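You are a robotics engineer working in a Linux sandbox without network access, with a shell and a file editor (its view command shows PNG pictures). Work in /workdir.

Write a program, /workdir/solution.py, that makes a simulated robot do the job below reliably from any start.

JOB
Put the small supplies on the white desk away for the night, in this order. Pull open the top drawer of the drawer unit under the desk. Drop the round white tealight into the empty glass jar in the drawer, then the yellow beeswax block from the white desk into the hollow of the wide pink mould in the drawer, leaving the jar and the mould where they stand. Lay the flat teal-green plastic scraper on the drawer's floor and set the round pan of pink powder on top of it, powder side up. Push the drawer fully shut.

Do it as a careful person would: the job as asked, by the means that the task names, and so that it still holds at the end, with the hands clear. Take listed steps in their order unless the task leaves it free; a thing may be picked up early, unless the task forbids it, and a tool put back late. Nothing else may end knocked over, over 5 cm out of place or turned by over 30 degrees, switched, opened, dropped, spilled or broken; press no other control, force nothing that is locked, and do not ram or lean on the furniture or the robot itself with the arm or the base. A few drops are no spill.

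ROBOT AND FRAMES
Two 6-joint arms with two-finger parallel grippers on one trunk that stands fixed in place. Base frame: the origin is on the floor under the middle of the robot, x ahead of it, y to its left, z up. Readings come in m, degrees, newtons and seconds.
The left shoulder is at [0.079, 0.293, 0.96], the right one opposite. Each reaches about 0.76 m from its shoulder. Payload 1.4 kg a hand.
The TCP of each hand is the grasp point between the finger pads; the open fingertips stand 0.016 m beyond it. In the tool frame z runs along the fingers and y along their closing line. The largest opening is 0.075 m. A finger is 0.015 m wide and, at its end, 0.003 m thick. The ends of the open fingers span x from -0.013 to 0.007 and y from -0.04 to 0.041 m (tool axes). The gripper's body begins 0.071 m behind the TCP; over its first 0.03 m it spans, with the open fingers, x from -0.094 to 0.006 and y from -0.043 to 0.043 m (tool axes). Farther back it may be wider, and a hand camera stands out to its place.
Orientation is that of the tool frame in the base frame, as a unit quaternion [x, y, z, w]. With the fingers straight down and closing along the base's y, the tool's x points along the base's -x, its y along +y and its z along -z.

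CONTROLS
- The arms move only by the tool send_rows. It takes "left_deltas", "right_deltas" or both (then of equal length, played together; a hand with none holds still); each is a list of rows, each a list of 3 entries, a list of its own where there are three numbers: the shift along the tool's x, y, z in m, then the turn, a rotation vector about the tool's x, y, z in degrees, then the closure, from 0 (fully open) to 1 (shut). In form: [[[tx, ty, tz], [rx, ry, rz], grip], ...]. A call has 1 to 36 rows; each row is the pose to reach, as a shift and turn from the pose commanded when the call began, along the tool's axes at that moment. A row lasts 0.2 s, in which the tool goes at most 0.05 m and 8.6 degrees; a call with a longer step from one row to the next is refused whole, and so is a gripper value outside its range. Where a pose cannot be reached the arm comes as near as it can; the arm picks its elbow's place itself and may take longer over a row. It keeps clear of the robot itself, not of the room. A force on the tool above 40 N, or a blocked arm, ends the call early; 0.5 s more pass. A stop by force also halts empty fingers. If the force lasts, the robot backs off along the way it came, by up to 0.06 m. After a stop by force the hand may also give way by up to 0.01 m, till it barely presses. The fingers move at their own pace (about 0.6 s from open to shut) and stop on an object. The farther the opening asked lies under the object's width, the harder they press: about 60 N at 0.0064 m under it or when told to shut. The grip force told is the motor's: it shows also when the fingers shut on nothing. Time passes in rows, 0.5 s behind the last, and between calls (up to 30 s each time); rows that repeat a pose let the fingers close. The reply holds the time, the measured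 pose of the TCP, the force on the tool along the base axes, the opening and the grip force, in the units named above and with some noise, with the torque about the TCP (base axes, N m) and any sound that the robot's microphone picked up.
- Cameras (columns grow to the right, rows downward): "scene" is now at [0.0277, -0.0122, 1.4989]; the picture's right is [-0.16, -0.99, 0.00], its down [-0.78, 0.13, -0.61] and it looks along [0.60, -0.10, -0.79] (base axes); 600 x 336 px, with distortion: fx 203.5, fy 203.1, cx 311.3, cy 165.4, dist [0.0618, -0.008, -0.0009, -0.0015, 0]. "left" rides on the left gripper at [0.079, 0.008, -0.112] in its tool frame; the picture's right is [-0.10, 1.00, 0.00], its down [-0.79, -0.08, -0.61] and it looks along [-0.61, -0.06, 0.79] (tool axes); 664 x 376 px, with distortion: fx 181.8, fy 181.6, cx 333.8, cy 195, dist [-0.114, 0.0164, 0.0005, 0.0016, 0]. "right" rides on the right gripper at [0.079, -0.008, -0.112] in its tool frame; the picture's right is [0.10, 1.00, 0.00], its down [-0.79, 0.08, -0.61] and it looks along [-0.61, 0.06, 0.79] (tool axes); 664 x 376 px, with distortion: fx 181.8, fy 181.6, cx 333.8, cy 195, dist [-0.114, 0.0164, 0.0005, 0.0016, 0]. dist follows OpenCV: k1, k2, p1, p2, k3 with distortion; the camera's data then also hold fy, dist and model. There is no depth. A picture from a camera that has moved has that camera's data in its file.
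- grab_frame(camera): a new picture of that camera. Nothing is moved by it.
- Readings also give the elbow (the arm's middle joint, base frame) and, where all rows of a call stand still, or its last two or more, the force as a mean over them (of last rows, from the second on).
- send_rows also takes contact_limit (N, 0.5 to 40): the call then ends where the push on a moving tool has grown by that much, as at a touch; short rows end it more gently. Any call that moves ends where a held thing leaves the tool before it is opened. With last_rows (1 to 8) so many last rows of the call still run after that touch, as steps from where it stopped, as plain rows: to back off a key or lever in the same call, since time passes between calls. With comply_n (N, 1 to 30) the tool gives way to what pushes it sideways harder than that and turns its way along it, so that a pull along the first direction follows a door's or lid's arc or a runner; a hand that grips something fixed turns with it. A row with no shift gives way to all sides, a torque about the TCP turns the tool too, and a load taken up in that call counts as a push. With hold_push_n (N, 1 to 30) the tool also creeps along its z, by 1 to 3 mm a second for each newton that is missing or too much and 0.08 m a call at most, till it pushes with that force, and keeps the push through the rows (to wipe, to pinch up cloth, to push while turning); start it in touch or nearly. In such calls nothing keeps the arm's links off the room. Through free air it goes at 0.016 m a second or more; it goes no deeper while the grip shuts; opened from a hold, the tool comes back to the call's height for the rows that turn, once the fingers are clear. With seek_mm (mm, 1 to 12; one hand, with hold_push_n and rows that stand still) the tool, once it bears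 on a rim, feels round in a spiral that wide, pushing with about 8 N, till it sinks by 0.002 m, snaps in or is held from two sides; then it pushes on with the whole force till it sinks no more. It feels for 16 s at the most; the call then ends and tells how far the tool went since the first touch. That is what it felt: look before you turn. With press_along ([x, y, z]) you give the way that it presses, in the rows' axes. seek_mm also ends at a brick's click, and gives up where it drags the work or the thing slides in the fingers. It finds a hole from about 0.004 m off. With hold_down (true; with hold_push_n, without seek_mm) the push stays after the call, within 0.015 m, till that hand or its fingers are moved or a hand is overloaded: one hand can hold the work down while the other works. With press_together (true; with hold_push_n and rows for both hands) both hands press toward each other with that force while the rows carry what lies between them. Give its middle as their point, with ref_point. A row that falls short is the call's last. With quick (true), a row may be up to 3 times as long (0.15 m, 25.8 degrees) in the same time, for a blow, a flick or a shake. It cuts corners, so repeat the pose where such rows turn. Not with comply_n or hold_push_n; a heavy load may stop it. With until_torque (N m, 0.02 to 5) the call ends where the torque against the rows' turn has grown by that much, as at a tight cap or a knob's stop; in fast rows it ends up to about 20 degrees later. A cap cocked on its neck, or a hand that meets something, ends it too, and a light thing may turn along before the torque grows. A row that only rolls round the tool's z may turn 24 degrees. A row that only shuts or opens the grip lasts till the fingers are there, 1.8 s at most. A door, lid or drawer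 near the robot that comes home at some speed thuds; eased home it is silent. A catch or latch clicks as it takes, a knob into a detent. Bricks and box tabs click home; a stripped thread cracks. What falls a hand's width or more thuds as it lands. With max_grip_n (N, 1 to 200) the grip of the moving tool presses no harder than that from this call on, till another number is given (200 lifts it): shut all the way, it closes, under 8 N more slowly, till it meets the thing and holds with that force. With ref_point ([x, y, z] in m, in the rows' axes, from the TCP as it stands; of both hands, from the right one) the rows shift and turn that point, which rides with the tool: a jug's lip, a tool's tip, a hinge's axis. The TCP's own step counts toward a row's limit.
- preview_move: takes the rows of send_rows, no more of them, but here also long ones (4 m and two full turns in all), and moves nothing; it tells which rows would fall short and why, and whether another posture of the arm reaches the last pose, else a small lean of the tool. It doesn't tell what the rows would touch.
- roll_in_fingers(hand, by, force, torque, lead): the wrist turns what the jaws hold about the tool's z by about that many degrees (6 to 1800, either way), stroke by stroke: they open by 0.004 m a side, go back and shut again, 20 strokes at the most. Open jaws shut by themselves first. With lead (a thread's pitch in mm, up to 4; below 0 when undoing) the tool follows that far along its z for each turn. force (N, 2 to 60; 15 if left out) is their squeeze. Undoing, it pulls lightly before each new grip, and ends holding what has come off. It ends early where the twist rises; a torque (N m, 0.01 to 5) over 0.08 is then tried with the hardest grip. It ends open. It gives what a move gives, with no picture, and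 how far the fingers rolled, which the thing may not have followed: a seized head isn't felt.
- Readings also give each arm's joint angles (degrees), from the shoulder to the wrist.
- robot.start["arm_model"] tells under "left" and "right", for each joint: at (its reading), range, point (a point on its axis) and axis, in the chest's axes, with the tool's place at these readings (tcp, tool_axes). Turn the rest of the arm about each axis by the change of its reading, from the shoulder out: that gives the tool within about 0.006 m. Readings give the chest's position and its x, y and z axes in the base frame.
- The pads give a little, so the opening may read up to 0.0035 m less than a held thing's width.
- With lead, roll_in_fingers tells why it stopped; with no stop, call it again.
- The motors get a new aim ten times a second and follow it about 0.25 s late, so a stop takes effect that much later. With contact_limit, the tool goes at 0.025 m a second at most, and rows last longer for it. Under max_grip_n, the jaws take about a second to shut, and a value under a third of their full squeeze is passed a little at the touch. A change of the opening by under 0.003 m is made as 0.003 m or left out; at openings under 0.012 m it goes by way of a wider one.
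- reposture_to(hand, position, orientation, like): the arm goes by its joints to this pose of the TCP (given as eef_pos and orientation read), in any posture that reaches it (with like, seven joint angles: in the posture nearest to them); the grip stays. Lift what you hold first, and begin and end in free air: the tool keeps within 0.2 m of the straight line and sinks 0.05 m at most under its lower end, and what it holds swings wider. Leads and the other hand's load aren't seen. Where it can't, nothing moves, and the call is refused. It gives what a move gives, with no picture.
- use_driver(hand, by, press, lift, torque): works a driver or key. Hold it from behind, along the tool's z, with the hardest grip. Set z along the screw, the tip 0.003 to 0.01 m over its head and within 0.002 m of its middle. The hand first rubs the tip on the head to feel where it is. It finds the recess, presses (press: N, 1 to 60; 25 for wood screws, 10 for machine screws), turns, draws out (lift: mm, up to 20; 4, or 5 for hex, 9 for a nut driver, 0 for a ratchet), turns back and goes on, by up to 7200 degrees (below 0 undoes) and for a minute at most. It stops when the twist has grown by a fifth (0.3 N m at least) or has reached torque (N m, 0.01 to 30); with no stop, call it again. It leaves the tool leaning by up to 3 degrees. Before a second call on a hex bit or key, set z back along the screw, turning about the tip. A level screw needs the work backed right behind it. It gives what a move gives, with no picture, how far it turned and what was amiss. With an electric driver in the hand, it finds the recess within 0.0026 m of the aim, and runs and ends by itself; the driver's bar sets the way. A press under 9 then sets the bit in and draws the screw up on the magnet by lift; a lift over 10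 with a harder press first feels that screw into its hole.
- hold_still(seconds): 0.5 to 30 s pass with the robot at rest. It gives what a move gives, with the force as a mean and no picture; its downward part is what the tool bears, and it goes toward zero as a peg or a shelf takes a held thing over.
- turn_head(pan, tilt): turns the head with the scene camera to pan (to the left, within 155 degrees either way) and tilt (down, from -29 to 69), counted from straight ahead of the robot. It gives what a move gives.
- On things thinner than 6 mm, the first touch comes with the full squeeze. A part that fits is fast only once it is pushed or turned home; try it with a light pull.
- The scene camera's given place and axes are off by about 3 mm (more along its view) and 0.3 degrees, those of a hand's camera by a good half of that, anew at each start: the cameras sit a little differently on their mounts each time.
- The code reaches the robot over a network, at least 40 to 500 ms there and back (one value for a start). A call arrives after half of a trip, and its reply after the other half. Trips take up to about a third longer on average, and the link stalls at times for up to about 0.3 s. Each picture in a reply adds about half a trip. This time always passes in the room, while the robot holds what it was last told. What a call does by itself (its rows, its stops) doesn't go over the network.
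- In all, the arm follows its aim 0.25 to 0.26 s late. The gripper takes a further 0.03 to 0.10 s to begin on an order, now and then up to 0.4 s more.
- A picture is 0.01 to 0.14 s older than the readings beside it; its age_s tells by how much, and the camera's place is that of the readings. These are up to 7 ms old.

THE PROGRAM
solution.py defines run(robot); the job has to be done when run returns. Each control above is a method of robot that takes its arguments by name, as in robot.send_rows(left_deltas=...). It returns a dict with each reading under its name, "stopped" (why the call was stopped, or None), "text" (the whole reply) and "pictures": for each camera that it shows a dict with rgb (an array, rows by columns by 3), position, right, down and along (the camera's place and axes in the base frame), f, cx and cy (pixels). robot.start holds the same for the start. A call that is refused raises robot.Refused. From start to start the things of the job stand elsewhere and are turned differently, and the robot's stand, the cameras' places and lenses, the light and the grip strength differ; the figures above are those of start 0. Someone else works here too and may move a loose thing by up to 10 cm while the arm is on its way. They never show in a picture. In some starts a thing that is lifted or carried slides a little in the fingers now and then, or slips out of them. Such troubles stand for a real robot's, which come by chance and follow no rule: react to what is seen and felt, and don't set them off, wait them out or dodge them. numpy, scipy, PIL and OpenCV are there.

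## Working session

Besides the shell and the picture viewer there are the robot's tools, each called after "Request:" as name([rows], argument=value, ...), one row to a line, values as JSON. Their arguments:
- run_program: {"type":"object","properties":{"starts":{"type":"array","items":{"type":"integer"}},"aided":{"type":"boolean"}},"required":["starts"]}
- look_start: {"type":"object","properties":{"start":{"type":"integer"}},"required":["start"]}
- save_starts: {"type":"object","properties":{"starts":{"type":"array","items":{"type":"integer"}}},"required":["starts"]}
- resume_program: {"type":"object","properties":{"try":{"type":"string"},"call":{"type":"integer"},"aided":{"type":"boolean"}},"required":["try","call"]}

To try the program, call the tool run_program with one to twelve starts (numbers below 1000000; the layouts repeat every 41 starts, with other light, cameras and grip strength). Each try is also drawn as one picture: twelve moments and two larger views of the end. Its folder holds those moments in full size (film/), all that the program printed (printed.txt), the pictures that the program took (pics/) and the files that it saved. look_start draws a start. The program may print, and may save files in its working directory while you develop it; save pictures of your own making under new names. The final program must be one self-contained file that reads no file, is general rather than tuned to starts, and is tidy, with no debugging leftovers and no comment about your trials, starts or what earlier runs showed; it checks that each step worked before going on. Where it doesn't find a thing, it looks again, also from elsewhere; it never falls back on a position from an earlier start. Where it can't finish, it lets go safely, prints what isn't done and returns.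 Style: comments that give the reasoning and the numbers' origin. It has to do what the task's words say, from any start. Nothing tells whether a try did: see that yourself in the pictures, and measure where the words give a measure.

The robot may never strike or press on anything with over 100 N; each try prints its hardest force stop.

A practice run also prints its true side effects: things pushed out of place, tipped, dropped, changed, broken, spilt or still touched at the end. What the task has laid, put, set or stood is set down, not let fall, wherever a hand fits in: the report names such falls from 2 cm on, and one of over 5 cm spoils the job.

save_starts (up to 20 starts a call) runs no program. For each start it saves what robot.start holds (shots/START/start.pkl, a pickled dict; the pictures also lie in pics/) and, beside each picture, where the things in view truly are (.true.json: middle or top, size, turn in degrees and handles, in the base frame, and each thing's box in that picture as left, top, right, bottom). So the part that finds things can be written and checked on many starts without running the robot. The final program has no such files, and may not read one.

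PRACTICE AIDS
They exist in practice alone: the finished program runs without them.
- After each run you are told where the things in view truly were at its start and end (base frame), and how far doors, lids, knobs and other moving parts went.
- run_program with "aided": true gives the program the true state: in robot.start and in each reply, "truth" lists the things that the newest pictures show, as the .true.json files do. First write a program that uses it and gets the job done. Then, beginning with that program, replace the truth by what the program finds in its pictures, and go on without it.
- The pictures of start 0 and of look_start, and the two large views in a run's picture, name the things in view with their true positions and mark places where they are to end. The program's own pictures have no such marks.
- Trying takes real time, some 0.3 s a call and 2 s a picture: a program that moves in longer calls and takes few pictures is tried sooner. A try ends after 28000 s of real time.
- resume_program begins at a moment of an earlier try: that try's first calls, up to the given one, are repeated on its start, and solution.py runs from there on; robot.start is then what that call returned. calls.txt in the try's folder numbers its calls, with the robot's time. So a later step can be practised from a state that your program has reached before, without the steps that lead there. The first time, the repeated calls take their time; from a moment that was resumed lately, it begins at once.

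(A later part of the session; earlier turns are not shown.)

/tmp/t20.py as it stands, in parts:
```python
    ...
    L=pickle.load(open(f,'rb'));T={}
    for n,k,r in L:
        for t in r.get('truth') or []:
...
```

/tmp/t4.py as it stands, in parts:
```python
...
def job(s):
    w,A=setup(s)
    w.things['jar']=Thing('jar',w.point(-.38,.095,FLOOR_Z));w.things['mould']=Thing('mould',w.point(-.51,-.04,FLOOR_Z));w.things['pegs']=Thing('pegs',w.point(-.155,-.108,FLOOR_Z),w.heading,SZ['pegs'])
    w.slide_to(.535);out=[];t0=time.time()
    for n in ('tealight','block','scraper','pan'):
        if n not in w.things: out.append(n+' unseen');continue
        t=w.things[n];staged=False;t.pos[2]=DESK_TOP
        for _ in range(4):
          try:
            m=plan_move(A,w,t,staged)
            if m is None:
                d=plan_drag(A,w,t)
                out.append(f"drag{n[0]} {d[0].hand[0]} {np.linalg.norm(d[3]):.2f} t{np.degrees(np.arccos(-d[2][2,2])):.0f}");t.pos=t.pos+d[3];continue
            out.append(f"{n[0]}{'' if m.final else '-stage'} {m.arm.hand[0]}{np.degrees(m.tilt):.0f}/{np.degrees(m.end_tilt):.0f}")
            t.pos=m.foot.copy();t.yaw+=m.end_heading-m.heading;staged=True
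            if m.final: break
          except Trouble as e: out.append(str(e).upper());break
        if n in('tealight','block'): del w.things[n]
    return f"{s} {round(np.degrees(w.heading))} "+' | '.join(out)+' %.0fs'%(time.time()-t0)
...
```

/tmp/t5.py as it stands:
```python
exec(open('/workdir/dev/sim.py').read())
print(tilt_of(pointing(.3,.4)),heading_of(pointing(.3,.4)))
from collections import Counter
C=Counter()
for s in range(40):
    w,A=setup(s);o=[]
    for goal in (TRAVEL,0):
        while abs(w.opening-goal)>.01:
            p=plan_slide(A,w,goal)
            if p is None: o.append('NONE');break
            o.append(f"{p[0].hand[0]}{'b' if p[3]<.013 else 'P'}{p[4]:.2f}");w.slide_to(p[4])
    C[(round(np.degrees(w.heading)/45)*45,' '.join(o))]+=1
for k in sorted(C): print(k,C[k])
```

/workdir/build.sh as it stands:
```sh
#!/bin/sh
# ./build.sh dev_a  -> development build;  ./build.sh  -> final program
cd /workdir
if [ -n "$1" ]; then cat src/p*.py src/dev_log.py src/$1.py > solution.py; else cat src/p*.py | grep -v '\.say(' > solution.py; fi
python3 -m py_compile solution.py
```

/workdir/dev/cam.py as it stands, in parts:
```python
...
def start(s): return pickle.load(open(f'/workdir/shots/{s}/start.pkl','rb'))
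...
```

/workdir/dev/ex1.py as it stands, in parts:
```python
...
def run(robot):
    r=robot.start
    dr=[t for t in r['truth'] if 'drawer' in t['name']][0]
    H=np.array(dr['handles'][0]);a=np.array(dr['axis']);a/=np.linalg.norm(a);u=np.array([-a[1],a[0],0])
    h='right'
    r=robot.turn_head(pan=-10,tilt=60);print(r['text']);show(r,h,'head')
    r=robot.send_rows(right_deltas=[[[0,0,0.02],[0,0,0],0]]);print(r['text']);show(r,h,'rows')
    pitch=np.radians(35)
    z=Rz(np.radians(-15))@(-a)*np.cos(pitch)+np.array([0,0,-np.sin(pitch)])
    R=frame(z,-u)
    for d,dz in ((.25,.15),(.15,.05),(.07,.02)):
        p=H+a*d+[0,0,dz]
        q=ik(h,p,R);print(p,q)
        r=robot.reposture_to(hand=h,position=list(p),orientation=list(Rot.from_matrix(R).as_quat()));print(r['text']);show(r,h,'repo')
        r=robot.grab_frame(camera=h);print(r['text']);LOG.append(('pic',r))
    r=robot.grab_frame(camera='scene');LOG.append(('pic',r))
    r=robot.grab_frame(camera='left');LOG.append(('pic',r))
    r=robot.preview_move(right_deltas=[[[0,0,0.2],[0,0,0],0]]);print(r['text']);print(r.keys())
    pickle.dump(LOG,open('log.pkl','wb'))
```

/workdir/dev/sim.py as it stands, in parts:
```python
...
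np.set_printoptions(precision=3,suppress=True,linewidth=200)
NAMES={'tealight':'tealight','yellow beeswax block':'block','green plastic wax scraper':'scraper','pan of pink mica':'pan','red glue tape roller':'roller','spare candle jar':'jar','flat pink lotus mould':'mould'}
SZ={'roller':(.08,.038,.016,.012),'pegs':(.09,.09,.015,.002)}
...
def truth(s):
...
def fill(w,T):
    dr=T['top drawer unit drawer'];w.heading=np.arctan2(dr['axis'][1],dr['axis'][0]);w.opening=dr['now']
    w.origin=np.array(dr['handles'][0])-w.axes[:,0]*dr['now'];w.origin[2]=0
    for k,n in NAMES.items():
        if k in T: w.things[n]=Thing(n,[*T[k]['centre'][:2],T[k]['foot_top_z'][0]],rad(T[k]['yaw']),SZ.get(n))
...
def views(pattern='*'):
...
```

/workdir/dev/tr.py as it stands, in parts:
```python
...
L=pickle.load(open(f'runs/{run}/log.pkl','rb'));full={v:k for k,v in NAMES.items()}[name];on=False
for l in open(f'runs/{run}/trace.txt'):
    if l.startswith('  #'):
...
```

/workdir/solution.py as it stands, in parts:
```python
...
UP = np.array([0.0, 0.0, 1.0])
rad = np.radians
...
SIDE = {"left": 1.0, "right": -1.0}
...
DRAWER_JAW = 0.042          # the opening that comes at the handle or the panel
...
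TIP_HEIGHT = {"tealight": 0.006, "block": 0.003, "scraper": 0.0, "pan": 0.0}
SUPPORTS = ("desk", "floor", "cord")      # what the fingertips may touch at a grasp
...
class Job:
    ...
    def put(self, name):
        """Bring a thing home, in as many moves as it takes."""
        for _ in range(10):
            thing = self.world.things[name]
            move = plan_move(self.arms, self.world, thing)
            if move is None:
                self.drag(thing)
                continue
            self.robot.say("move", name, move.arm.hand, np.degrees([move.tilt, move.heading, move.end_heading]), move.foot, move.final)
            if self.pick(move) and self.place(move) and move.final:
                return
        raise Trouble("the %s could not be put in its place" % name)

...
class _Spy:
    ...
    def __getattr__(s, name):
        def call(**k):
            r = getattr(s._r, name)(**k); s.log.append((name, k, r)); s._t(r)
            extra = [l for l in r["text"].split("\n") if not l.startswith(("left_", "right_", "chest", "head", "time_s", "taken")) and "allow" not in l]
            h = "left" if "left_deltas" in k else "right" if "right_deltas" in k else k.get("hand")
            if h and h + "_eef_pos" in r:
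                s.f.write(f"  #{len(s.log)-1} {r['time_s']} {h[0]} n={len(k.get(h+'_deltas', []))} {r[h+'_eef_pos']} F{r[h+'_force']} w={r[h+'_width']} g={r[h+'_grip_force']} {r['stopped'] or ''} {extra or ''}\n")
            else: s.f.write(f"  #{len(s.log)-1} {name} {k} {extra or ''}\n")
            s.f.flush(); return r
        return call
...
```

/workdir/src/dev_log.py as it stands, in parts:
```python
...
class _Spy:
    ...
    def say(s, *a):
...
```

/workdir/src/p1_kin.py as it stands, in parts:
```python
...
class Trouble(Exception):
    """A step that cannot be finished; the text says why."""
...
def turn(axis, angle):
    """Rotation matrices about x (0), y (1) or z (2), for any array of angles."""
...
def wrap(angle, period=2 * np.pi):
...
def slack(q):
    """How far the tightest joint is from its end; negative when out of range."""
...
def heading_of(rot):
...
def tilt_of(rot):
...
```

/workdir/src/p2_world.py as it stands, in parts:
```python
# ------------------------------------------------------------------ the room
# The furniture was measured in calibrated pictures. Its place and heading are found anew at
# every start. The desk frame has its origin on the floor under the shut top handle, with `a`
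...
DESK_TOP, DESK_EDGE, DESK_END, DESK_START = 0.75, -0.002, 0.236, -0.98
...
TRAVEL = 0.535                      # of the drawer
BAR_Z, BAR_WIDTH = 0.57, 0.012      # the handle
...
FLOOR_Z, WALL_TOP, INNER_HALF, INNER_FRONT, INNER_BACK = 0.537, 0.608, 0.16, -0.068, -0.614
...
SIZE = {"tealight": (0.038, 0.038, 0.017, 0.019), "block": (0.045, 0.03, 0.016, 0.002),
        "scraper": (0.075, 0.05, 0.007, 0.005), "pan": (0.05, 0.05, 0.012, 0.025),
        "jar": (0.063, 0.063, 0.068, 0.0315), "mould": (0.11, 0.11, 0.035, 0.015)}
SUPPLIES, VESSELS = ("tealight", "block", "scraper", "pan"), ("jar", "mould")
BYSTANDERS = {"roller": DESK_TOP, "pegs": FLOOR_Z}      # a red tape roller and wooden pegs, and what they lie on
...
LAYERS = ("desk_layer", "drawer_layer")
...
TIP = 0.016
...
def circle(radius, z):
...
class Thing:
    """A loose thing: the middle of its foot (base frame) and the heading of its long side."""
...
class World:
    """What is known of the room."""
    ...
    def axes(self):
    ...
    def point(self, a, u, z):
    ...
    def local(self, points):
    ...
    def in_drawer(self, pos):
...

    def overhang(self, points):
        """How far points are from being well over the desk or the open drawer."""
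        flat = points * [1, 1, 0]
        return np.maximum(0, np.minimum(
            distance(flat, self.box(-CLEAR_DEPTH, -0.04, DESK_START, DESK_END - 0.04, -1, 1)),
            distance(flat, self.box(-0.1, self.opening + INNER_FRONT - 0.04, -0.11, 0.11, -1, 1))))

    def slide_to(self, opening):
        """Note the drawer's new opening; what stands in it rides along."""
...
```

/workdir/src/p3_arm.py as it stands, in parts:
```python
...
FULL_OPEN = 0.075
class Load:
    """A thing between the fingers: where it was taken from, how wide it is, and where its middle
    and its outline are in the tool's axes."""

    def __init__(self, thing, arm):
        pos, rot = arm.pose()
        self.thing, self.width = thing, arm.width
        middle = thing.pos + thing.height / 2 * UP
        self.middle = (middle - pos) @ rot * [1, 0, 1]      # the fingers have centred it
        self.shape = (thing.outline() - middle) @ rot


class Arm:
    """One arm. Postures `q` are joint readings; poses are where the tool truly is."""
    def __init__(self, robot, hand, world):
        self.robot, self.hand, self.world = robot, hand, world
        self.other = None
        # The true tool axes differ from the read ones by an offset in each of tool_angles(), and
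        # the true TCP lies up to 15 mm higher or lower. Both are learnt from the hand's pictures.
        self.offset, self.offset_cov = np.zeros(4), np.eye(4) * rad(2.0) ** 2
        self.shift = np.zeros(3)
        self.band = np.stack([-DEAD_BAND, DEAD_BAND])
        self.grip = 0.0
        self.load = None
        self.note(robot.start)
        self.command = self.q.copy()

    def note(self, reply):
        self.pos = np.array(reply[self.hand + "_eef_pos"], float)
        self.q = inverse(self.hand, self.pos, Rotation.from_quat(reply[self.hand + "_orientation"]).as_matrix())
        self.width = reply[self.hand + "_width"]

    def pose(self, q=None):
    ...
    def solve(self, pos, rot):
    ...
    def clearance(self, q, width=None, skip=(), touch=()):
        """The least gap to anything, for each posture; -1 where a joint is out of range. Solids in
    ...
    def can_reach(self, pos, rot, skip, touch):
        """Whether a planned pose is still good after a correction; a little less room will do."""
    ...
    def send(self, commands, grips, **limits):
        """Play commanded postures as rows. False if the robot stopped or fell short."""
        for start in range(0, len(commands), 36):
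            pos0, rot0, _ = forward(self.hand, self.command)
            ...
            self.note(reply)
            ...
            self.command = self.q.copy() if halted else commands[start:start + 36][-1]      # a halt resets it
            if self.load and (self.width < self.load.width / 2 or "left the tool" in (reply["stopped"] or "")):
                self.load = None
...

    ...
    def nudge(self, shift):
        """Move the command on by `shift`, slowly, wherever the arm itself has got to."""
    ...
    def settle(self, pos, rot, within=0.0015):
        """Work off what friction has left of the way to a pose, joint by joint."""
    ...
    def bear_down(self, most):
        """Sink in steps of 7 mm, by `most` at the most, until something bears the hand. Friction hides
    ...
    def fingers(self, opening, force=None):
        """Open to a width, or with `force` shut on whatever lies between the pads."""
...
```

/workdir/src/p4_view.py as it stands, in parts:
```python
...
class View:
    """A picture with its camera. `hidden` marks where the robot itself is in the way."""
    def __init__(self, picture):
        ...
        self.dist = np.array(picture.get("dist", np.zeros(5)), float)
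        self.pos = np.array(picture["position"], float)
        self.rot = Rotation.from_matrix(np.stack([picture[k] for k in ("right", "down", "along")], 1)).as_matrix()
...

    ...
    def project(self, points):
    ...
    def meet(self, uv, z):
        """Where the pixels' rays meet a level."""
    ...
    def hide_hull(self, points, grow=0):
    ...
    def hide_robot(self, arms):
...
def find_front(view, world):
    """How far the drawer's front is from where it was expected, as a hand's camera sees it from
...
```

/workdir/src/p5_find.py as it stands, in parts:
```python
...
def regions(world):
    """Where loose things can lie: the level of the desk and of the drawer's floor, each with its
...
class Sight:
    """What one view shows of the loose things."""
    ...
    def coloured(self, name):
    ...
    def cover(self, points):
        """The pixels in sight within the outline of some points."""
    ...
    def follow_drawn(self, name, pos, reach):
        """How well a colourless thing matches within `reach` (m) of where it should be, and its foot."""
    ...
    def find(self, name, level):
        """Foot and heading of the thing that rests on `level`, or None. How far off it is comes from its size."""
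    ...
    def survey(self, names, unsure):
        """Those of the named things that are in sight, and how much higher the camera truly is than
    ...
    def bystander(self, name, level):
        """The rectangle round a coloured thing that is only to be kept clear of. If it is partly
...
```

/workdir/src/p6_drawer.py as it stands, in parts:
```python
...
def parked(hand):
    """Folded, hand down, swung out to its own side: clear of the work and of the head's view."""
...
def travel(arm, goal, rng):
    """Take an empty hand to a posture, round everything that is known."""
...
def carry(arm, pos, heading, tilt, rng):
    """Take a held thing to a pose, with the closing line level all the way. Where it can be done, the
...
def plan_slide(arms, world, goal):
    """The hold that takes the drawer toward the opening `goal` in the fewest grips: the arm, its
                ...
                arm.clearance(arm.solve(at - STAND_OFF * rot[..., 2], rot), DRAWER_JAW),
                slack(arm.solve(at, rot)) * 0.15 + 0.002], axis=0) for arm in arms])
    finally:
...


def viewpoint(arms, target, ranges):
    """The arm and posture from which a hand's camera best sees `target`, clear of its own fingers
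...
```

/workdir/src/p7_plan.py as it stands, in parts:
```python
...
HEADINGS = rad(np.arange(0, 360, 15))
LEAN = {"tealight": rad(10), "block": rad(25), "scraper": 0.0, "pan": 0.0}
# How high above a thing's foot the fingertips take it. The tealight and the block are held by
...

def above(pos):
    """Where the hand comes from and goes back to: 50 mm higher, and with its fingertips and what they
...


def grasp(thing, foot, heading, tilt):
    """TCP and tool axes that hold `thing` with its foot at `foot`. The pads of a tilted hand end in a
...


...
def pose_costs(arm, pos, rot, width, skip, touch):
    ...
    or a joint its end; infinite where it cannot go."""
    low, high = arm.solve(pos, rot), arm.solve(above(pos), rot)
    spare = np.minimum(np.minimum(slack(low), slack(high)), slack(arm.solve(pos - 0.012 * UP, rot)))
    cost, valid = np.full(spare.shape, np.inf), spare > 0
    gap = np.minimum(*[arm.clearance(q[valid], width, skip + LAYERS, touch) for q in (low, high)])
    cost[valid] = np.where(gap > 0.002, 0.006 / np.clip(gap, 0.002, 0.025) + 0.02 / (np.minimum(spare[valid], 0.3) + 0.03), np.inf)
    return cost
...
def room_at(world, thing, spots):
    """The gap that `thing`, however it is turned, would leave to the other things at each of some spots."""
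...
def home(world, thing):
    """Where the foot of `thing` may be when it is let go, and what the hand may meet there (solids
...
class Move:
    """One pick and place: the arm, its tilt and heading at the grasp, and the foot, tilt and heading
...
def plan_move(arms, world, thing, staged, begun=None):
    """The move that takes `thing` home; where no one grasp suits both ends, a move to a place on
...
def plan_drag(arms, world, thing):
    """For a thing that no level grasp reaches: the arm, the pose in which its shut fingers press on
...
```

```bash
cd /workdir && sed -i 's/for n,k,r in L:/for *_,r in L:/' /tmp/t20.py && python3 /tmp/t20.py; cat > src/p8_job.py <<'EOF'
# --------------------------------------------------------------------- the job
GRIP_FORCE, HANDLE_FORCE, DRAG_FORCE = 25, 40, 4        # N
# From where the hand looks, one after the other, as (m above its goal, m ahead of it). With a load it
# looks from a little ahead, to see past that.
PICK_LOOKS = ((0.05, 0.0), (0.024, 0.0), (0.024, 0.0), (0.035, 0.01), (0.024, 0.0))
PLACE_LOOKS = ((0.085, 0.03), (0.05, 0.02), (0.065, 0.0), (0.04, 0.03), (0.1, 0.01))
# Places in the desk frame (a, u) from over which a hand sees all of the desk's strip and of the open drawer.
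TOUR = {DESK_TOP: ((-0.17, -0.1), (-0.17, 0.12), (-0.17, -0.35), (-0.28, 0.0), (-0.06, 0.0)),
        FLOOR_Z: ((0.15, 0.0), (0.35, 0.0), (0.25, 0.1), (0.25, -0.1), (0.06, 0.08), (0.06, -0.08))}


class Job:
    def __init__(self, robot):
        self.robot, self.world, self.rng = robot, World(), np.random.default_rng(0)
        self.arms = [Arm(robot, hand, self.world) for hand in SIDE]
        self.arms[0].other, self.arms[1].other = self.arms[::-1]
        self.sought = list(VESSELS + SUPPLIES)      # what is looked for in each picture
        # Things whose place is in doubt, each with where it should be looked for first.
        self.missing = dict.fromkeys(self.sought)
        self.tracked, self.lifted = {}, {}

    # ---- moving about
    def park(self, *arms):
        for arm in arms or self.arms:
            if np.abs(arm.q - parked(arm.hand)).max() > 0.1:
                travel(arm, parked(arm.hand), self.rng)

    def go(self, arm, q):
        self.park(arm.other)
        travel(arm, q, self.rng)

    # ---- looking
    def head_view(self, target):
        self.park()
        sight = target - np.array(self.robot.start["pictures"]["scene"]["position"])
        pan, tilt = np.degrees([np.arctan2(sight[1], sight[0]), np.arctan2(-sight[2], np.hypot(*sight[:2]))])
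        self.robot.turn_head(pan=float(np.clip(pan, -100, 100)), tilt=float(np.clip(tilt, 0, 68)))
        view = View(self.robot.grab_frame(camera="scene")["pictures"]["scene"])
        view.hide_robot(self.arms)
        return view

    def hand_view(self, arm):
        return hand_view(arm, self.robot.grab_frame(camera=arm.hand)["pictures"][arm.hand])

    def look(self, arm=None, target=None):
        """Look with a hand, or with the head at `target`, and note all that is seen. Gives the Sight,
        with the names of these things in `seen`."""
        view = self.hand_view(arm) if arm else self.head_view(target)
        names = list(self.sought)
        if arm and arm.load:
            pos, rot = arm.pose()
            view.hide_hull(pos + (arm.load.middle + arm.load.shape) @ rot.T, grow=8)
            names.remove(arm.load.thing.name)
        sight = Sight(view, self.world)
        things, rise = sight.survey(names, 0.01 if arm else 0.0005)
        if arm:
            arm.shift[2] += rise
            view.pos[2] += rise
        self.world.things.update(things)
        for name, level in BYSTANDERS.items():
            thing = level in regions(self.world) and sight.bystander(name, level)
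            if thing:
                self.world.things[name] = thing
        self.missing = {name: place for name, place in self.missing.items() if name not in things}
        sight.seen = set(things)
        self.robot.say("look", things, rise)
        return sight

    def look_from(self, target, ranges=(0.24, 0.2, 0.3, 0.36, 0.45)):
        """Bring a hand's camera to where it sees `target`, and look; None if neither can."""
        arm, q = viewpoint(self.arms, target, ranges)
        if arm:
            arm.fingers(FULL_OPEN)
            self.go(arm, q)
        return arm and self.look(arm)

    def find_desk(self):
        """Turn the head until two views agree on where the desk is."""
        aims = [np.array([x, y, DESK_TOP]) for x, y in ((0.55, 0), (0.5, 0.3), (0.5, -0.3), (0.3, 0.5), (0.3, -0.5))]
        found = []
        while aims and len(found) < 6:
            desk = find_desk(self.head_view(aims.pop(0)))
            if desk is None:
                continue
            if any(np.linalg.norm(desk[0] - origin) < 0.03 and abs(wrap(desk[1] - heading)) < rad(2) for origin, heading in found):
                self.world.origin, self.world.heading = desk
                self.robot.say("desk", desk)
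                return
            found.append(desk)
            aims.insert(0, desk[0] + turn(2, desk[1]) @ [-0.12, 0.0, DESK_TOP])
        raise Trouble("the desk is not in sight")

    def locate(self, name):
        """If a thing is missing, look for it: where it was last, then with the head, then all over."""
        world, levels = self.world, [FLOOR_Z] if name in VESSELS else [DESK_TOP, FLOOR_Z]
        near = self.missing.get(name)
        if near is not None:
            self.look_from(near)
            levels.sort(key=lambda level: abs(level - near[2]))
        for ranges in ((0.26, 0.22, 0.32, 0.38, 0.45), (0.17, 0.2, 0.24, 0.3, 0.4)):
            for level in levels:
                if name in self.missing:
                    self.look(target=world.point(*TOUR[level][0], level))
                for place in TOUR[level]:
                    if name in self.missing:
                        self.look_from(world.point(*place, level), ranges)
        if name in self.missing:
            raise Trouble("the %s is nowhere to be seen" % name)

    def home_in(self, arm, name, aim, looks, skip, touch):
        """Look at a thing from over the pose that `aim` makes of it, until two looks in a row agree
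        to 5 mm. Gives that pose, or None if the thing has gone or the plan no longer suits."""
        first = last = aim()
        confirmed = False
        for count, look in enumerate(looks):
            if count:
                arm.move(self.look_spot(arm, *last, look), last[1])
            if name not in self.look(arm).seen:
                if confirmed or count == 0 and arm.load:
                    continue
                break
            pos, rot = aim()
            if np.linalg.norm(pos - first[0]) > 0.03 or not arm.can_reach(pos, rot, skip + LAYERS, touch):
                return None
            if confirmed and np.linalg.norm(pos - last[0]) < 0.005:
                return pos, rot
            confirmed, last = True, (pos, rot)
        self.missing[name] = self.world.things[name].pos
        return None

    def look_spot(self, arm, pos, rot, look):
        """Of the way from the place straight above a pose to the wanted look, the farthest that is clear."""
        wanted = pos + look[0] * UP + look[1] * turn(2, heading_of(rot))[:, 0]
        spots = np.linspace(wanted, above(pos), 5)
        gaps = arm.clearance(arm.solve(spots, rot), skip=LAYERS)
        return spots[np.minimum(gaps, 0.006).argmax()]

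    # ---- the drawer
    def slide_drawer(self, goal):
        world, out = self.world, self.world.axes[:, 0]
        for _ in range(6):
            self.park()
            arm, pos, rot, stop = plan_slide(self.arms, world, goal)
            self.robot.say("slide", arm.hand, pos, rot[:, 2], stop)
            arm.fingers(DRAWER_JAW)
            self.go(arm, arm.solve(pos - STAND_OFF * rot[:, 2], rot))
            error = find_front(self.hand_view(arm), world)
            arm.shift[2] -= error[2]
            aim = pos + error * [1, 1, 0]
            arm.move(aim - 0.025 * rot[:, 2], rot)
            arm.settle(aim - 0.025 * rot[:, 2], rot, 0.003)
            arm.move(aim, rot, 0.06, free=False)
            arm.fingers(0, force=HANDLE_FORCE)
            self.robot.say("held", arm.width, error, arm.pose()[0] - aim)
            if abs(arm.width - BAR_WIDTH) < 0.004:
                self.haul(arm, rot, stop, stop == goal)
            arm.fingers(DRAWER_JAW)
            left_at = arm.pose()[0]
            arm.move(left_at - STAND_OFF * rot[:, 2], rot)
            # The bar should have stayed where the fingers left it.
            drift = (find_front(self.hand_view(arm), world) + world.point(world.opening, 0, 0) + 0.002 * rot[:, 2] - left_at) @ out
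            self.robot.say("drift", drift)
            if world.opening == goal and goal == 0 and drift > 0.015:
                world.slide_to(drift)
            if world.opening == goal:
                return
        raise Trouble("the drawer does not go all the way")

    def haul(self, arm, rot, stop, to_end):
        """Take the drawer, held by its bar, to the opening `stop`. Its friction holds the soft arm back
        by some 25 mm, so toward its end the command is edged on until the hand goes no farther."""
        world = self.world
        first, way = arm.pose()[0], np.sign(stop - world.opening) * world.axes[:, 0]
        arm.move(first + abs(stop - world.opening) * way, rot, 0.1, free=False)
        stalls = 0
        for _ in range(10 if to_end else 0):
            before = arm.pos
            went_on = arm.nudge(0.01 * way) and (arm.pos - before) @ way > 0.004
            stalls = 0 if went_on else stalls + 1
            if stalls == 2:
                break
        if abs(arm.width - BAR_WIDTH) > 0.004:
            raise Trouble("the drawer's handle slipped out of the fingers")
        # Under this load the readings run some 8 mm ahead of the hand.
        reached = world.opening + (arm.pose()[0] - first - 0.008 * way) @ world.axes[:, 0]
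        world.slide_to(stop if stalls == 2 and abs(reached - stop) < 0.035 else np.clip(reached, 0.013, TRAVEL - 0.013))
        self.robot.say("opening", world.opening, reached, stalls, arm.width)
        arm.move(arm.pose()[0] - 0.003 * way, rot, free=False)      # ease off before letting go

    def open_drawer(self):
        self.park()
        self.find_desk()
        self.look(target=self.world.point(-0.15, -0.1, DESK_TOP))
        self.slide_drawer(TRAVEL)
        self.look(target=self.world.point(0.2, 0.0, FLOOR_Z))
        # The robot's stand and the desk hide part of the drawer from the head.
        for place in TOUR[FLOOR_Z][:2]:
            self.look_from(self.world.point(*place, FLOOR_Z), (0.3, 0.26, 0.36, 0.45))
        for name in VESSELS:
            self.locate(name)

    def shut_drawer(self):
        self.slide_drawer(0.0)
        self.park()

    # ---- moving things
    def put(self, name):
        """Bring a thing home, in as many moves as it takes."""
        staged = False
        for _ in range(14):
            for needed in (TARGET.get(name), name):
                self.locate(needed)
            thing = self.world.things[name]
            move = plan_move(self.arms, self.world, thing, staged)
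            if move is None:
                self.drag(thing)
                continue
            self.robot.say("move", name, move.arm.hand, np.degrees([move.tilt, move.end_tilt, move.heading, move.end_heading]), move.foot, move.final)
            try:
                move = self.pick(move) and self.deliver(move)
                staged = staged or bool(move)
                maybe_home = move and move.final
            except Slipped:
                self.robot.say("SLIPPED")
                maybe_home = self.recover(move.arm, name)
            if maybe_home and self.is_home(move.arm, name):
                if name != "scraper":
                    self.sought.remove(name)
                    self.world.things.pop(name, None)
                return
        raise Trouble("the %s could not be put in its place" % name)

    def pick(self, move):
        """Take the thing and lift it. False if it was not where it was expected or was not caught."""
        arm, name = move.arm, move.thing.name

        def aim():
            thing = self.world.things[name]
            turned = 0 if thing.round else wrap(thing.yaw - move.thing.yaw, np.pi)
            return grasp(thing, thing.pos, move.heading + turned, move.tilt)

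        pos, rot = aim()
        across = move.thing.round or abs(np.sin(move.heading - move.thing.yaw)) < 0.5
        width = move.thing.width if across else move.thing.length
        jaws = np.linspace(FULL_OPEN, width + 0.014, 4)         # the widest that the neighbours allow
        gaps = [min(arm.clearance(arm.solve(pos, rot), jaw, (name,) + LAYERS, SUPPORTS), 0.006) for jaw in jaws]
        arm.fingers(jaws[np.argmax(gaps)])
        self.go(arm, arm.solve(above(pos), rot))
        found = self.home_in(arm, name, aim, PICK_LOOKS, (name,), SUPPORTS)
        if found is None:
            self.back_off(arm)
            return False
        pos, rot = found
        self.lower(arm, pos, rot, feel=TIP_HEIGHT[name] == 0)
        arm.fingers(0, force=GRIP_FORCE)
        self.robot.say("grip", arm.width, width, arm.pose()[0] - pos)
        # The block may have fallen on its side.
        if abs(arm.width - width) < 0.005 or name == "block" and arm.width > 0.012:
            move.thing, move.heading = self.world.things.pop(name), heading_of(rot)
            arm.load = Load(move.thing, arm)
        else:
            arm.fingers(jaws[np.argmax(gaps)])
        arm.move(above(pos), rot)
        return arm.load is not None

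    def lower(self, arm, pos, rot, feel):
        """Come down to a pose by sight, or for the last 4 mm by `feel`, to where the hand is borne."""
        arm.move(pos + 0.008 * UP, rot, 0.05)
        arm.settle(pos + 0.008 * UP, rot, 0.002)
        arm.settle(pos + (0.004 if feel else 0.0) * UP, rot)
        if feel:
            met = arm.bear_down(0.025)
            self.robot.say("borne", met, arm.pose()[0] - pos)

    def back_off(self, arm):
        pos, rot = arm.pose()
        spot = np.r_[pos[:2], max(pos[2], above(pos - 0.025 * UP)[2])]
        if arm.clearance(arm.solve(spot, rot), skip=LAYERS) > 0:
            arm.move(spot, rot)

    def deliver(self, move):
        """Set the load down as planned, or as planned anew if things have moved. If its place cannot be
        found, it goes back to where it was. Gives the move that was made."""
        for _ in range(3):
            if self.place(move):
                return move
            self.back_off(move.arm)
            if TARGET.get(move.thing.name) in self.missing:
                break
            move = plan_move(self.arms, self.world, move.thing, True, move) or move
        move = Move(move.arm, move.thing, move.tilt, move.heading, move.thing.pos, move.tilt, move.heading, False)
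        self.place(move, anyhow=True)
        return move

    def place(self, move, anyhow=False):
        """Carry the load to the move's end and let go. False, with the load still held, if that place
        turns out to be elsewhere or taken."""
        arm, thing, world = move.arm, move.thing, self.world
        target = TARGET.get(thing.name) if move.final else None
        skip, touch = home(world, thing)[1:] if move.final else ((), SUPPORTS)

        def aim():
            foot = home(world, thing)[0][0] if target else move.foot
            pos, rot = grasp(thing, foot, move.end_heading, move.end_tilt)
            pos[:2] = (foot - rot @ arm.load.middle)[:2]
            if thing.name == "block":   # the lower end of a leaning block hangs deeper
                pos[2] += thing.length / 2 * np.sin(abs(move.end_tilt - move.tilt))
            return pos, rot

        pos, rot = aim()
        spot = self.look_spot(arm, pos, rot, PLACE_LOOKS[0]) if move.final else above(pos)
        carry(arm, spot, move.end_heading, move.end_tilt, self.rng)
        if target:
            found = self.home_in(arm, target, aim, PLACE_LOOKS, skip, touch)
            if found is None:
                return False
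            pos, rot = found
        else:
            self.look(arm)
            if not anyhow and (room_at(world, thing, move.foot) < 0.003 or not arm.can_reach(pos, rot, LAYERS, touch)):
                return False
        arm.move(pos + 0.025 * UP, rot)
        self.lower(arm, pos, rot, feel=target is None)
        self.robot.say("release", arm.width, arm.pose()[0] - pos)
        arm.load = None
        # The jar's mouth leaves the fingers 4 mm on either side.
        arm.fingers(arm.width + (0.007 if target == "jar" else 0.014))
        foot = home(world, thing)[0][0] if target else move.foot
        self.missing[thing.name] = foot
        if not target:
            world.things[thing.name] = Thing(thing.name, foot, thing.yaw + move.end_heading - move.heading)
        arm.move(above(pos), rot)
        arm.fingers(FULL_OPEN)
        if not move.final:
            self.look(arm)
        return True

    def recover(self, arm, name):
        """After a slip: note where to look for the thing. True if it may have fallen into its vessel."""
        arm.fingers(FULL_OPEN)
        pos = arm.pose()[0]
        over_desk = self.world.local(pos)[0] < DESK_EDGE and pos[2] > DESK_TOP
        self.missing[name] = np.r_[pos[:2], DESK_TOP if over_desk else FLOOR_Z]
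        self.back_off(arm)
        return TARGET.get(name) in VESSELS and np.linalg.norm((self.world.things[TARGET[name]].pos - pos)[:2]) < 0.06

    def is_home(self, arm, name):
        """Whether a look shows the thing in its place: from where the hand is, or else from elsewhere."""
        world = self.world
        place = world.things[TARGET.get(name, name)].pos
        for ranges in (None, (0.2, 0.24, 0.3, 0.36), (0.3, 0.36, 0.45)):
            sight = self.look(arm) if ranges is None else self.look_from(place + 0.03 * UP, ranges)
            if sight is None:
                continue
            if name == "tealight":
                score = sight.follow_drawn(name, world.things["jar"].pos + 0.0075 * UP, 0.01)[0]
                self.robot.say("in jar", score)
                there = name not in sight.seen and score > 0.3
            elif name == "block":       # most of it shows within the hollow's rim
                mould = world.things["mould"]
                shown = (sight.coloured(name) & sight.cover(mould.pos + circle(0.042, mould.height))).sum()
                whole = sight.cover(mould.pos + 0.015 * UP + SHAPE[name]).sum()
                self.robot.say("in mould", shown, whole)
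                there = shown > max(0.55 * whole, 30)
            elif name == "scraper":
                there = name in sight.seen and world.in_drawer(world.things[name].pos)
            else:                       # the pan's middle is over the scraper's flat part
                scraper = world.things["scraper"]
                fit = sight.find(name, FLOOR_Z + scraper.height)
                top = None if fit is None else fit[:3] + SIZE[name][2] * UP
                off = 1.0 if fit is None else np.linalg.norm(
                    (sight.view.meet(sight.view.project(top), FLOOR_Z + scraper.height + SIZE[name][2]) - scraper.pos)[:2])
                self.robot.say("on scraper", off)
                there = off < 0.013
            if there:
                self.missing.pop(name, None)
                return True
        return False

    def drag(self, thing):
        """Draw a thing nearer under the shut fingertips."""
        arm, planned, rot, shift = plan_drag(self.arms, self.world, thing)
        self.robot.say("drag", thing.name, arm.hand, planned, rot[:, 2], shift)
        arm.fingers(0.0)
        self.go(arm, arm.solve(above(planned), rot))
        found = self.home_in(arm, thing.name, lambda: (planned + self.world.things[thing.name].pos - thing.pos, rot),
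                             PICK_LOOKS, (thing.name,), SUPPORTS)
        if found is None:
            return self.back_off(arm)
        self.lower(arm, found[0], rot, feel=True)
        arm.move(np.r_[(found[0] + shift)[:2], arm.pose()[0][2]], rot, 0.06, free=False, press=DRAG_FORCE)
        thing = self.world.things[thing.name]
        thing.pos = self.missing[thing.name] = thing.pos + shift
        arm.move(above(arm.pose()[0]), rot)
        self.look(arm)

    def let_go(self):
        """After a failure: put a load back where it was, or else down where the hand is, and stand clear."""
        for arm in self.arms:
            load = arm.load
            for attempt in (lambda: load and self.put_back(arm), lambda: arm.load and arm.bear_down(0.3),
                            lambda: self.release(arm), lambda: self.back_off(arm), lambda: self.park(arm)):
                try:
                    attempt()
                except (Trouble, Slipped, self.robot.Refused):
                    pass


def run(robot):
    job = Job(robot)
    steps = [("pull the drawer open", job.open_drawer),
             ("drop the tealight into the jar", lambda: job.put("tealight")),
             ("drop the beeswax block into the mould", lambda: job.put("block")),
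             ("lay the scraper in the drawer", lambda: job.put("scraper")),
             ("set the pan on the scraper", lambda: job.put("pan")),
             ("push the drawer shut", job.shut_drawer)]
    for index, (_, step) in enumerate(steps):
        try:
            step()
        except (Trouble, robot.Refused) as trouble:
            job.let_go()
            print("Stopped because %s. Not done: %s." % (trouble, "; ".join(text for text, _ in steps[index:])))
            return
EOF
```

```text
runs/005_start0/log.pkl -135 0.3884 [array([-0.365,  0.092]), array([-0.494, -0.04 ])]
runs/008_start0/log.pkl -135 0.5171 [array([-0.365,  0.092]), array([-0.494, -0.04 ])]
runs/008_start5/log.pkl -90 0.5049 [array([-0.368,  0.099]), array([-0.504, -0.035])]
runs/009_start0/log.pkl -135 0.535 [array([-0.365,  0.092]), array([-0.493, -0.04 ])]
runs/009_start8/log.pkl -90 0.535 [array([-0.417,  0.128]), array([-0.333, -0.059])]
runs/010_start0/log.pkl -135 0.535 [array([-0.365,  0.092]), array([-0.493, -0.04 ])]
runs/010_start22/log.pkl 135 0.535 [array([-0.465,  0.125]), array([-0.47 , -0.064])]
runs/010_start7/log.pkl 90 0.535 [array([-0.273,  0.12 ]), array([-0.504, -0.075])]
runs/010_start8/log.pkl -90 0.535 [array([-0.417,  0.128]), array([-0.333, -0.059])]
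```

```bash
cd /workdir && python3 - <<'EOF'
def sub(f,a,b,cnt=1):
    s=open(f).read(); assert a in s,(f,a); open(f,'w').write(s.replace(a,b,cnt))
f='src/p2_world.py'
sub(f,'''    def overhang(self, points):''','''    def above(self, pos, rise=None):
        """The hand's way to and from a pose: its point `rise` higher, or else its end, which is 50 mm
        higher and has the fingertips and what they hold clear of the drawer's layer. From the back of
        the drawer it slants out from under the desk."""
        whole = np.maximum(0.05, WALL_TOP + TIP + 0.015 - pos[..., 2:])
        outward = np.clip(0.6 * (0.1 - self.local(pos)[..., :1]), 0, 0.045) * (pos[..., 2:] < 0.7)
        return pos + (whole if rise is None else rise) * (UP + outward / whole * self.axes[:, 0])

    def overhang(self, points):''')
f='src/p3_arm.py'
sub(f,'''    """A thing between the fingers: where it was taken from, how wide it is, and where its middle
    and its outline are in the tool's axes."""
''','''    """A thing between the fingers: where and how it was taken, and where its middle and its outline
    are in the tool's axes."""
''')
sub(f,"self.thing, self.width = thing, arm.width","self.thing, self.tilt, self.heading = thing, tilt_of(rot), heading_of(rot)")
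sub(f,"self.width < self.load.width / 2","self.width < 0.005")
sub(f,"the true TCP lies up to 15 mm higher or lower. Both are learnt from the hand's pictures.","the true TCP lies up to 20 mm from the read one. Both are learnt from the hand's pictures.")
f='src/p6_drawer.py'
sub(f,'''                slack(arm.solve(at, rot)) * 0.15 + 0.002], axis=0) for arm in arms])''','''                slack(arm.solve(at, rot)) * 0.15 + 0.002,
                # The command has to run some way ahead of the drawer.
                slack(arm.solve(at + 0.035 * np.sign(goal - now) * out, rot)) * 0.15 + 0.008], axis=0) for arm in arms])''')
f='src/p7_plan.py'
s=open(f).read();a=s.index('def above(pos)');b=s.index('def grasp(thing');open(f,'w').write(s[:a]+s[b:])
sub(f,'''    low, high = arm.solve(pos, rot), arm.solve(above(pos), rot)
    spare = np.minimum(np.minimum(slack(low), slack(high)), slack(arm.solve(pos - 0.012 * UP, rot)))
    cost, valid = np.full(spare.shape, np.inf), spare > 0
    gap = np.minimum(*[arm.clearance(q[valid], width, skip + LAYERS, touch) for q in (low, high)])
''','''    way = [arm.solve(point, rot) for point in (pos, arm.world.above(pos, 0.025), arm.world.above(pos))]
    spare = np.min([slack(q) for q in way + [arm.solve(pos - 0.012 * UP, rot)]], axis=0)
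    cost, valid = np.full(spare.shape, np.inf), spare > 0
    gap = np.min([arm.clearance(q[valid], width, skip + LAYERS, touch) for q in way], axis=0)
''')
f='src/p8_job.py'
s=open(f).read()
s=s.replace("arm.solve(above(","arm.solve(self.world.above(").replace("arm.move(above(","arm.move(self.world.above(")
s=s.replace("        self.tracked, self.lifted = {}, {}\n","")
a=s.index('    def look(self, arm=None');b=s.index('    def look_from(')
s=s[:a]+'''    def look(self, arm=None, target=None, ignore=()):
        """Look with a hand, or with the head at `target`, and note all that is seen. Gives the Sight,
        with the names of these things in `seen`."""
        world, view = self.world, self.hand_view(arm) if arm else self.head_view(target)
        if arm and arm.load:
            pos, rot = arm.pose()
            view.hide_hull(pos + (arm.load.middle + arm.load.shape) @ rot.T, grow=8)
            ignore = (arm.load.thing.name,)
        sight = Sight(view, world)
        things, rise = sight.survey([name for name in self.sought if name not in ignore], 0.01 if arm else 0.0005)
        sight.seen = set(things)
        if arm:
            things = self.align(arm, view, things, rise)
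        world.things.update(things)
        for name, level in BYSTANDERS.items():
            thing = level in regions(world) and sight.bystander(name, level)
            if thing:
                world.things[name] = thing
        self.missing = {name: place for name, place in self.missing.items() if name not in things}
        self.robot.say("look", sight.seen, rise)
        return sight

    def align(self, arm, view, things, rise):
        """Where things seem to be up to 25 mm off their known places, it is the arm that is off its
        readings. Correct for that, and give those things that this view tells something new of."""
        ranges = {name: np.linalg.norm(thing.pos - view.pos) for name, thing in things.items()}
        gaps = {name: (self.world.things[name].pos - thing.pos) * [1, 1, 0] for name, thing in things.items()
                if name in self.world.things and name not in self.missing}
        weights = {name: (0.2 / ranges[name]) ** 2 for name, gap in gaps.items() if np.linalg.norm(gap) < 0.025}
        shift = sum(weight * gaps[name] for name, weight in weights.items()) / (sum(weights.values()) + 0.25) + rise * UP
        shift = np.clip(arm.shift + shift, -0.022, 0.022) - arm.shift
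        arm.shift, view.pos = arm.shift + shift, view.pos + shift
        for thing in things.values():
            thing.pos[:2] += shift[:2]
        return {name: thing for name, thing in things.items() if name not in weights or ranges[name] < 0.28}

'''+s[b:]
s=s.replace('''    def look_from(self, target, ranges=(0.24, 0.2, 0.3, 0.36, 0.45)):''','''    def look_from(self, target, ranges=(0.24, 0.2, 0.3, 0.36, 0.45), ignore=()):''').replace("return arm and self.look(arm)","return arm and self.look(arm, ignore=ignore)")
s=s.replace('''        first = last = aim()
        confirmed = False
        for count, look in enumerate(looks):
            if count:
                arm.move(self.look_spot(arm, *last, look), last[1])
            if name not in self.look(arm).seen:
                if confirmed or count == 0 and arm.load:
                    continue
                break
            pos, rot = aim()
            if np.linalg.norm(pos - first[0]) > 0.03 or not arm.can_reach(pos, rot, skip + LAYERS, touch):
                return None
            if confirmed and np.linalg.norm(pos - last[0]) < 0.005:
                return pos, rot
            confirmed, last = True, (pos, rot)
''','''        (pos, rot), readings = aim(), []
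        planned = pos
        for count, look in enumerate(looks):
            if count:
                arm.move(self.look_spot(arm, pos, rot, look), rot)
            if name not in self.look(arm).seen:
                if readings or count == 0 and arm.load:
                    continue
                break
            pos, rot = aim()
            if np.linalg.norm(pos - planned) > 0.03 or not arm.can_reach(pos, rot, skip + LAYERS, touch):
                return None
            if any(np.linalg.norm(pos - arm.shift - reading) < 0.005 for reading in readings):
                return pos, rot
            readings.append(pos - arm.shift)
''').replace('''until two looks in a row agree
        to 5 mm.''','''until two looks agree to 5 mm.
       ''')
s=s.replace('''        wanted = pos + look[0] * UP + look[1] * turn(2, heading_of(rot))[:, 0]
        spots = np.linspace(wanted, above(pos), 5)''','''        wanted = self.world.above(pos, look[0]) + look[1] * turn(2, heading_of(rot))[:, 0]
        spots = np.linspace(wanted, self.world.above(pos), 5)''')
s=s.replace("Of the way from the place straight above a pose to the wanted look, the farthest that is clear.","The wanted place to look from, or else the nearest to it that is clear.")
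s=s.replace('''        pos, rot = arm.pose()
        spot = np.r_[pos[:2], max(pos[2], above(pos - 0.025 * UP)[2])]
        if arm.clearance(arm.solve(spot, rot), skip=LAYERS) > 0:
            arm.move(spot, rot)
''','''        """Rise out of the layers of things, if there is room."""
        pos, rot = arm.pose()
        spot = self.world.above(pos - 0.025 * UP)
        if arm.clearance(arm.q) < 0.008 and arm.clearance(arm.solve(spot, rot), skip=LAYERS) > 0:
            arm.move(spot, rot)
''')
s=s.replace('''        move = Move(move.arm, move.thing, move.tilt, move.heading, move.thing.pos, move.tilt, move.heading, False)
        self.place(move, anyhow=True)
        return move
''','''        return self.put_back(move.arm)

    def put_back(self, arm):
        load = arm.load
        move = Move(arm, load.thing, load.tilt, load.heading, load.thing.pos, load.tilt, load.heading, False)
        self.place(move, anyhow=True)
        return move
''')
s=s.replace("if move.final else above(pos)","if move.final else world.above(pos)").replace("arm.move(pos + 0.025 * UP, rot)\n","arm.move(world.above(pos, 0.025), rot)\n")
s=s.replace('''        arm.move(pos + 0.008 * UP, rot, 0.05)
        arm.settle(pos + 0.008 * UP, rot, 0.002)
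''','''        arm.move(self.world.above(pos, 0.008), rot, 0.05)
        arm.settle(self.world.above(pos, 0.008), rot, 0.002)
''')
s=s.replace('''        for ranges in (None, (0.2, 0.24, 0.3, 0.36), (0.3, 0.36, 0.45)):
            sight = self.look(arm) if ranges is None else self.look_from(place + 0.03 * UP, ranges)
''','''        ignore = ("pan", "scraper") if name == "pan" else ()      # stacked, they would mislead
        for ranges in (None, (0.2, 0.24, 0.3, 0.36), (0.3, 0.36, 0.45)):
            sight = self.look_from(place + 0.03 * UP, ranges, ignore) if ranges else self.look(arm, ignore=ignore)
''')
a=s.index('    def let_go(self)');b=s.index('def run(robot)')
s=s[:a]+'''    def let_go(self):
        """After a failure: put a load back where it was, or else down where the hand is, and stand clear."""
        def release():
            if arm.load:
                arm.bear_down(0.3)
            arm.load = None
            arm.fingers(arm.width + 0.02)

        for arm in self.arms if self.world.origin is not None else ():
            for attempt in (lambda: arm.load and self.put_back(arm), release, lambda: self.back_off(arm), lambda: self.park(arm)):
                try:
                    attempt()
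                except (Trouble, Slipped, self.robot.Refused):
                    continue


'''+s[b:]
open(f,'w').write(s)
EOF
cat > src/dev_log.py <<'EOF'


# ---- development only
import pickle as _pk, time as _tm, traceback as _tb, copy as _cp
NAMES={'tealight':'tealight','yellow beeswax block':'block','green plastic wax scraper':'scraper','pan of pink mica':'pan','red glue tape roller':'roller','spare candle jar':'jar','flat pink lotus mould':'mould'}
class _Spy:
    def __init__(s, robot):
        s._r = robot; s.log = [("start", {}, robot.start)]; s.start = robot.start; s.Refused = robot.Refused
        s.truth = {}; s._t(robot.start); s.f = open("trace.txt", "w"); s.views = []; s.notes = []
    def _t(s, r):
        for t in r.get("truth") or []:
            d = s.truth.get("top drawer unit drawer")
            if t["name"] == "yellow beeswax block" and d and np.cross(d["axis"], np.subtract(t["centre"], d["centre"]))[2] < -0.9: continue
            s.truth[t["name"]] = t
    def __getattr__(s, name):
        def call(**k):
            r = getattr(s._r, name)(**k); s.log.append((name, k, r)); s._t(r)
            extra = [l for l in r["text"].split("\n") if not l.startswith(("left_", "right_", "chest", "head", "time_s", "taken")) and "allow" not in l]
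            h = "left" if "left_deltas" in k else "right" if "right_deltas" in k else k.get("hand")
            if h and h + "_eef_pos" in r:
                s.f.write(f"  #{len(s.log)-1} {r['time_s']} {h[0]} n={len(k.get(h+'_deltas', []))} {r[h+'_eef_pos']} F{r[h+'_force']} w={r[h+'_width']} g={r[h+'_grip_force']} {r['stopped'] or ''} {extra or ''}\n")
                if r['stopped'] or extra: s.say("!!", len(s.log)-1, r['stopped'] or '', extra or '')
            else: s.f.write(f"  #{len(s.log)-1} {name} {k} {extra or ''}\n")
            s.f.flush(); return r
        return call
    def say(s, *a):
        if a[0] == "look": return
        s.f.write(" ".join(str(x) for x in a) + "\n"); s.f.flush()
    def dump(s):
        for n, k, r in s.log:
            for p in r.get("pictures", {}).values():
                if "rgb" in p and not isinstance(p["rgb"], bytes): p["rgb"] = cv2.imencode(".png", p["rgb"])[1].tobytes()
        _pk.dump(s.log, open("log.pkl", "wb")); _pk.dump(s.views, open("views.pkl", "wb"))
_look = Job.look
def _l(self, arm=None, target=None, ignore=()):
    w, R = self.world, self.robot
    before = {n: dict(t.__dict__) for n, t in _cp.deepcopy(w.things).items()}; t0 = _tm.process_time()
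    sight = _look(self, arm, target, ignore); v = sight.view
    T = {NAMES[k]: dict(t) for k, t in R.truth.items() if k in NAMES}
    d = {k: x for k, x in v.__dict__.items() if k not in ("rgb", "grey", "hidden")}; d["hidden"] = cv2.imencode(".png", v.hidden)[1].tobytes()
    R.views.append(dict(i=len(R.log) - 1, cam=arm.hand if arm else "scene", v=d, origin=w.origin, heading=w.heading, opening=w.opening, T=T, before=before,
        after={n: dict(t.__dict__) for n, t in _cp.deepcopy(w.things).items()}, seen=sight.seen, sought=list(self.sought), missing=list(self.missing), ignore=ignore,
        pose=arm and arm.pose(), shift=arm and arm.shift.copy(), width=arm and arm.width, load=arm and arm.load and dict(name=arm.load.thing.name, middle=arm.load.middle.copy(), shape=arm.load.shape)))
    def err(n):
        if n not in T or n not in w.things: return ""
        return str(np.round(1000 * (w.things[n].pos[:2] - T[n]["centre"][:2])).astype(int)).replace(" ", ",").replace(",,", ",").replace("[,", "[")
    R.say("L%d" % (len(R.log) - 1), arm.hand[0] if arm else "head", *[n[:3] + err(n) for n in self.sought if n in sight.seen], *[n[:3] for n in BYSTANDERS if n in w.things],
          "sh" + str(np.round(1000 * arm.shift).astype(int)) if arm else "", "%.1fs" % (_tm.process_time() - t0))
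    return sight
Job.look = _l
np.set_printoptions(precision=4, suppress=True, linewidth=200)
EOF
cat > src/dev_a.py <<'EOF'
_run = run
def run(robot):
    robot = _Spy(robot)
    try: _run(robot)
    except Exception: print(_tb.format_exc()[-600:]); robot.say(_tb.format_exc())
    robot.dump()
EOF
./build.sh dev_a && sed -i "s/w.point(-.51,-.04,FLOOR_Z)/w.point(-.504,-.05,FLOOR_Z)/" /tmp/t4.py && OMP_NUM_THREADS=1 python3 /tmp/t4.py && sed -i "s/{'b' if p\[3\]<.013 else 'P'}{p\[4\]:.2f}\");w.slide_to(p\[4\])/{p[3]:.2f}\");w.slide_to(p[3])/" /tmp/t5.py && python3 /tmp/t5.py
```

```text
0 -135 t r35/35 | b l50/45 | drags l 0.17 t30 | s l25/25 | p l25/25 1s
1 -135 dragt l 0.13 t5 | t r60/60 | b l40/40 | s l40/40 | p l20/20 3s
2 -135 t l30/30 | b l40/40 | drags l 0.25 t50 | s l10/10 | p l10/10 1s
3 -135 t r40/40 | b r45/45 | drags l 0.25 t45 | s l35/35 | p-stage l45/45 | p r45/45 1s
4 -135 t r45/45 | b r60/55 | drags l 0.25 t45 | s l25/25 | p l25/25 1s
5 -90 t l15/15 | b l45/45 | s l25/25 | p l10/10 0s
6 -135 t r40/40 | b l45/45 | s-stage l45/45 | s l25/25 | p l25/25 1s
7 90 t r15/15 | b r40/40 | s r15/15 | p r45/45 1s
8 -90 t l25/25 | b l40/40 | s l10/10 | p l10/10 1s
9 -90 t l10/10 | b l40/40 | s l10/10 | p l10/10 1s
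10 -135 t r55/55 | b r55/55 | s l30/30 | p l20/20 1s
11 -90 t l15/15 | b l40/40 | s l-10/-10 | p l5/5 1s
12 -135 t r60/60 | b r60/55 | s l35/35 | p l25/25 1s
13 90 t r10/10 | b r45/45 | s r10/10 | p r10/10 1s
14 90 t r10/10 | b r45/45 | s r10/10 | p r25/25 1s
15 -90 t l20/20 | b l40/40 | s l20/20 | p l10/10 1s
16 -90 t l30/30 | b l40/40 | s l25/25 | p l10/10 0s
17 -135 t-stage l10/10 | t r50/50 | b r60/55 | drags l 0.25 t30 | s l25/25 | p l25/25 1s
18 -90 t l30/30 | b l40/40 | s l15/15 | p l10/10 0s
19 -135 t r50/50 | b l40/40 | s l40/40 | p l30/30 1s
20 90 t r25/25 | b r40/40 | s r30/30 | p r50/50 0s
21 -135 t r55/55 | dragb r 0.17 t55 | b l40/40 | drags l 0.25 t45 | s l20/20 | p l30/30 1s
22 135 t l60/60 | b r50/55 | drags r 0.21 t40 | s r15/15 | p r40/40 1s
23 -90 t l30/30 | b l40/40 | s l10/10 | p l10/10 0s
24 -90 t l25/25 | b l40/40 | s l20/20 | p l10/10 0s
25 -90 t l15/15 | b l40/40 | s l10/10 | p l10/10 1s
26 90 t r30/30 | b r45/45 | s r30/30 | p r25/25 1s
27 -135 t l50/50 | b l45/45 | s l40/40 | p l20/20 1s
28 90 t r10/10 | b r45/45 | s r10/10 | p r45/45 1s
29 -90 t l25/25 | b l45/45 | s l20/20 | p l10/10 1s
30 -135 t r50/50 | b l40/40 | s l15/15 | p l15/15 1s
31 -135 t r60/60 | b r40/40 | s l25/25 | p l25/25 1s
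32 -135 t r55/55 | b l40/40 | s l15/15 | p l15/15 1s
33 -90 t l15/15 | b l40/40 | s l10/10 | p l10/10 1s
34 -90 t l35/35 | b l40/40 | s l15/15 | p l0/0 1s
35 -90 t l25/25 | b l40/40 | s l10/10 | p l10/10 1s
36 -90 t l30/30 | b l40/40 | s l10/10 | p l10/10 1s
37 -90 t l25/25 | b l40/40 | s l-15/-15 | p l-20/-20 1s
38 -90 t r55/55 | b l40/40 | s l10/10 | p l10/10 1s
39 -135 t r35/35 | b r50/50 | drags l 0.17 t10 | s l25/25 | p l25/25 1s
0.4 0.3
(-135, 'l0.12 r0.54 r0.15 l0.00') 5
(-135, 'l0.18 r0.54 r0.21 l0.00') 1
(-135, 'r0.15 r0.54 r0.12 l0.00') 1
(-135, 'r0.54 r0.00') 1
(-135, 'r0.54 r0.12 r0.00') 8
(-90, 'l0.15 r0.54 r0.18 l0.00') 4
(-90, 'l0.24 r0.54 r0.21 l0.00') 2
(-90, 'l0.24 r0.54 r0.24 l0.00') 3
(-90, 'r0.54 r0.00') 5
(-90, 'r0.54 r0.15 l0.00') 3
(90, 'r0.06 l0.54 l0.18 r0.00') 1
(90, 'r0.18 l0.54 l0.15 r0.00') 2
(90, 'r0.21 l0.54 l0.18 r0.00') 1
(90, 'r0.21 l0.54 l0.24 r0.00') 1
(90, 'r0.24 l0.54 l0.27 r0.00') 1
(135, 'l0.54 l0.15 l0.00') 1
```

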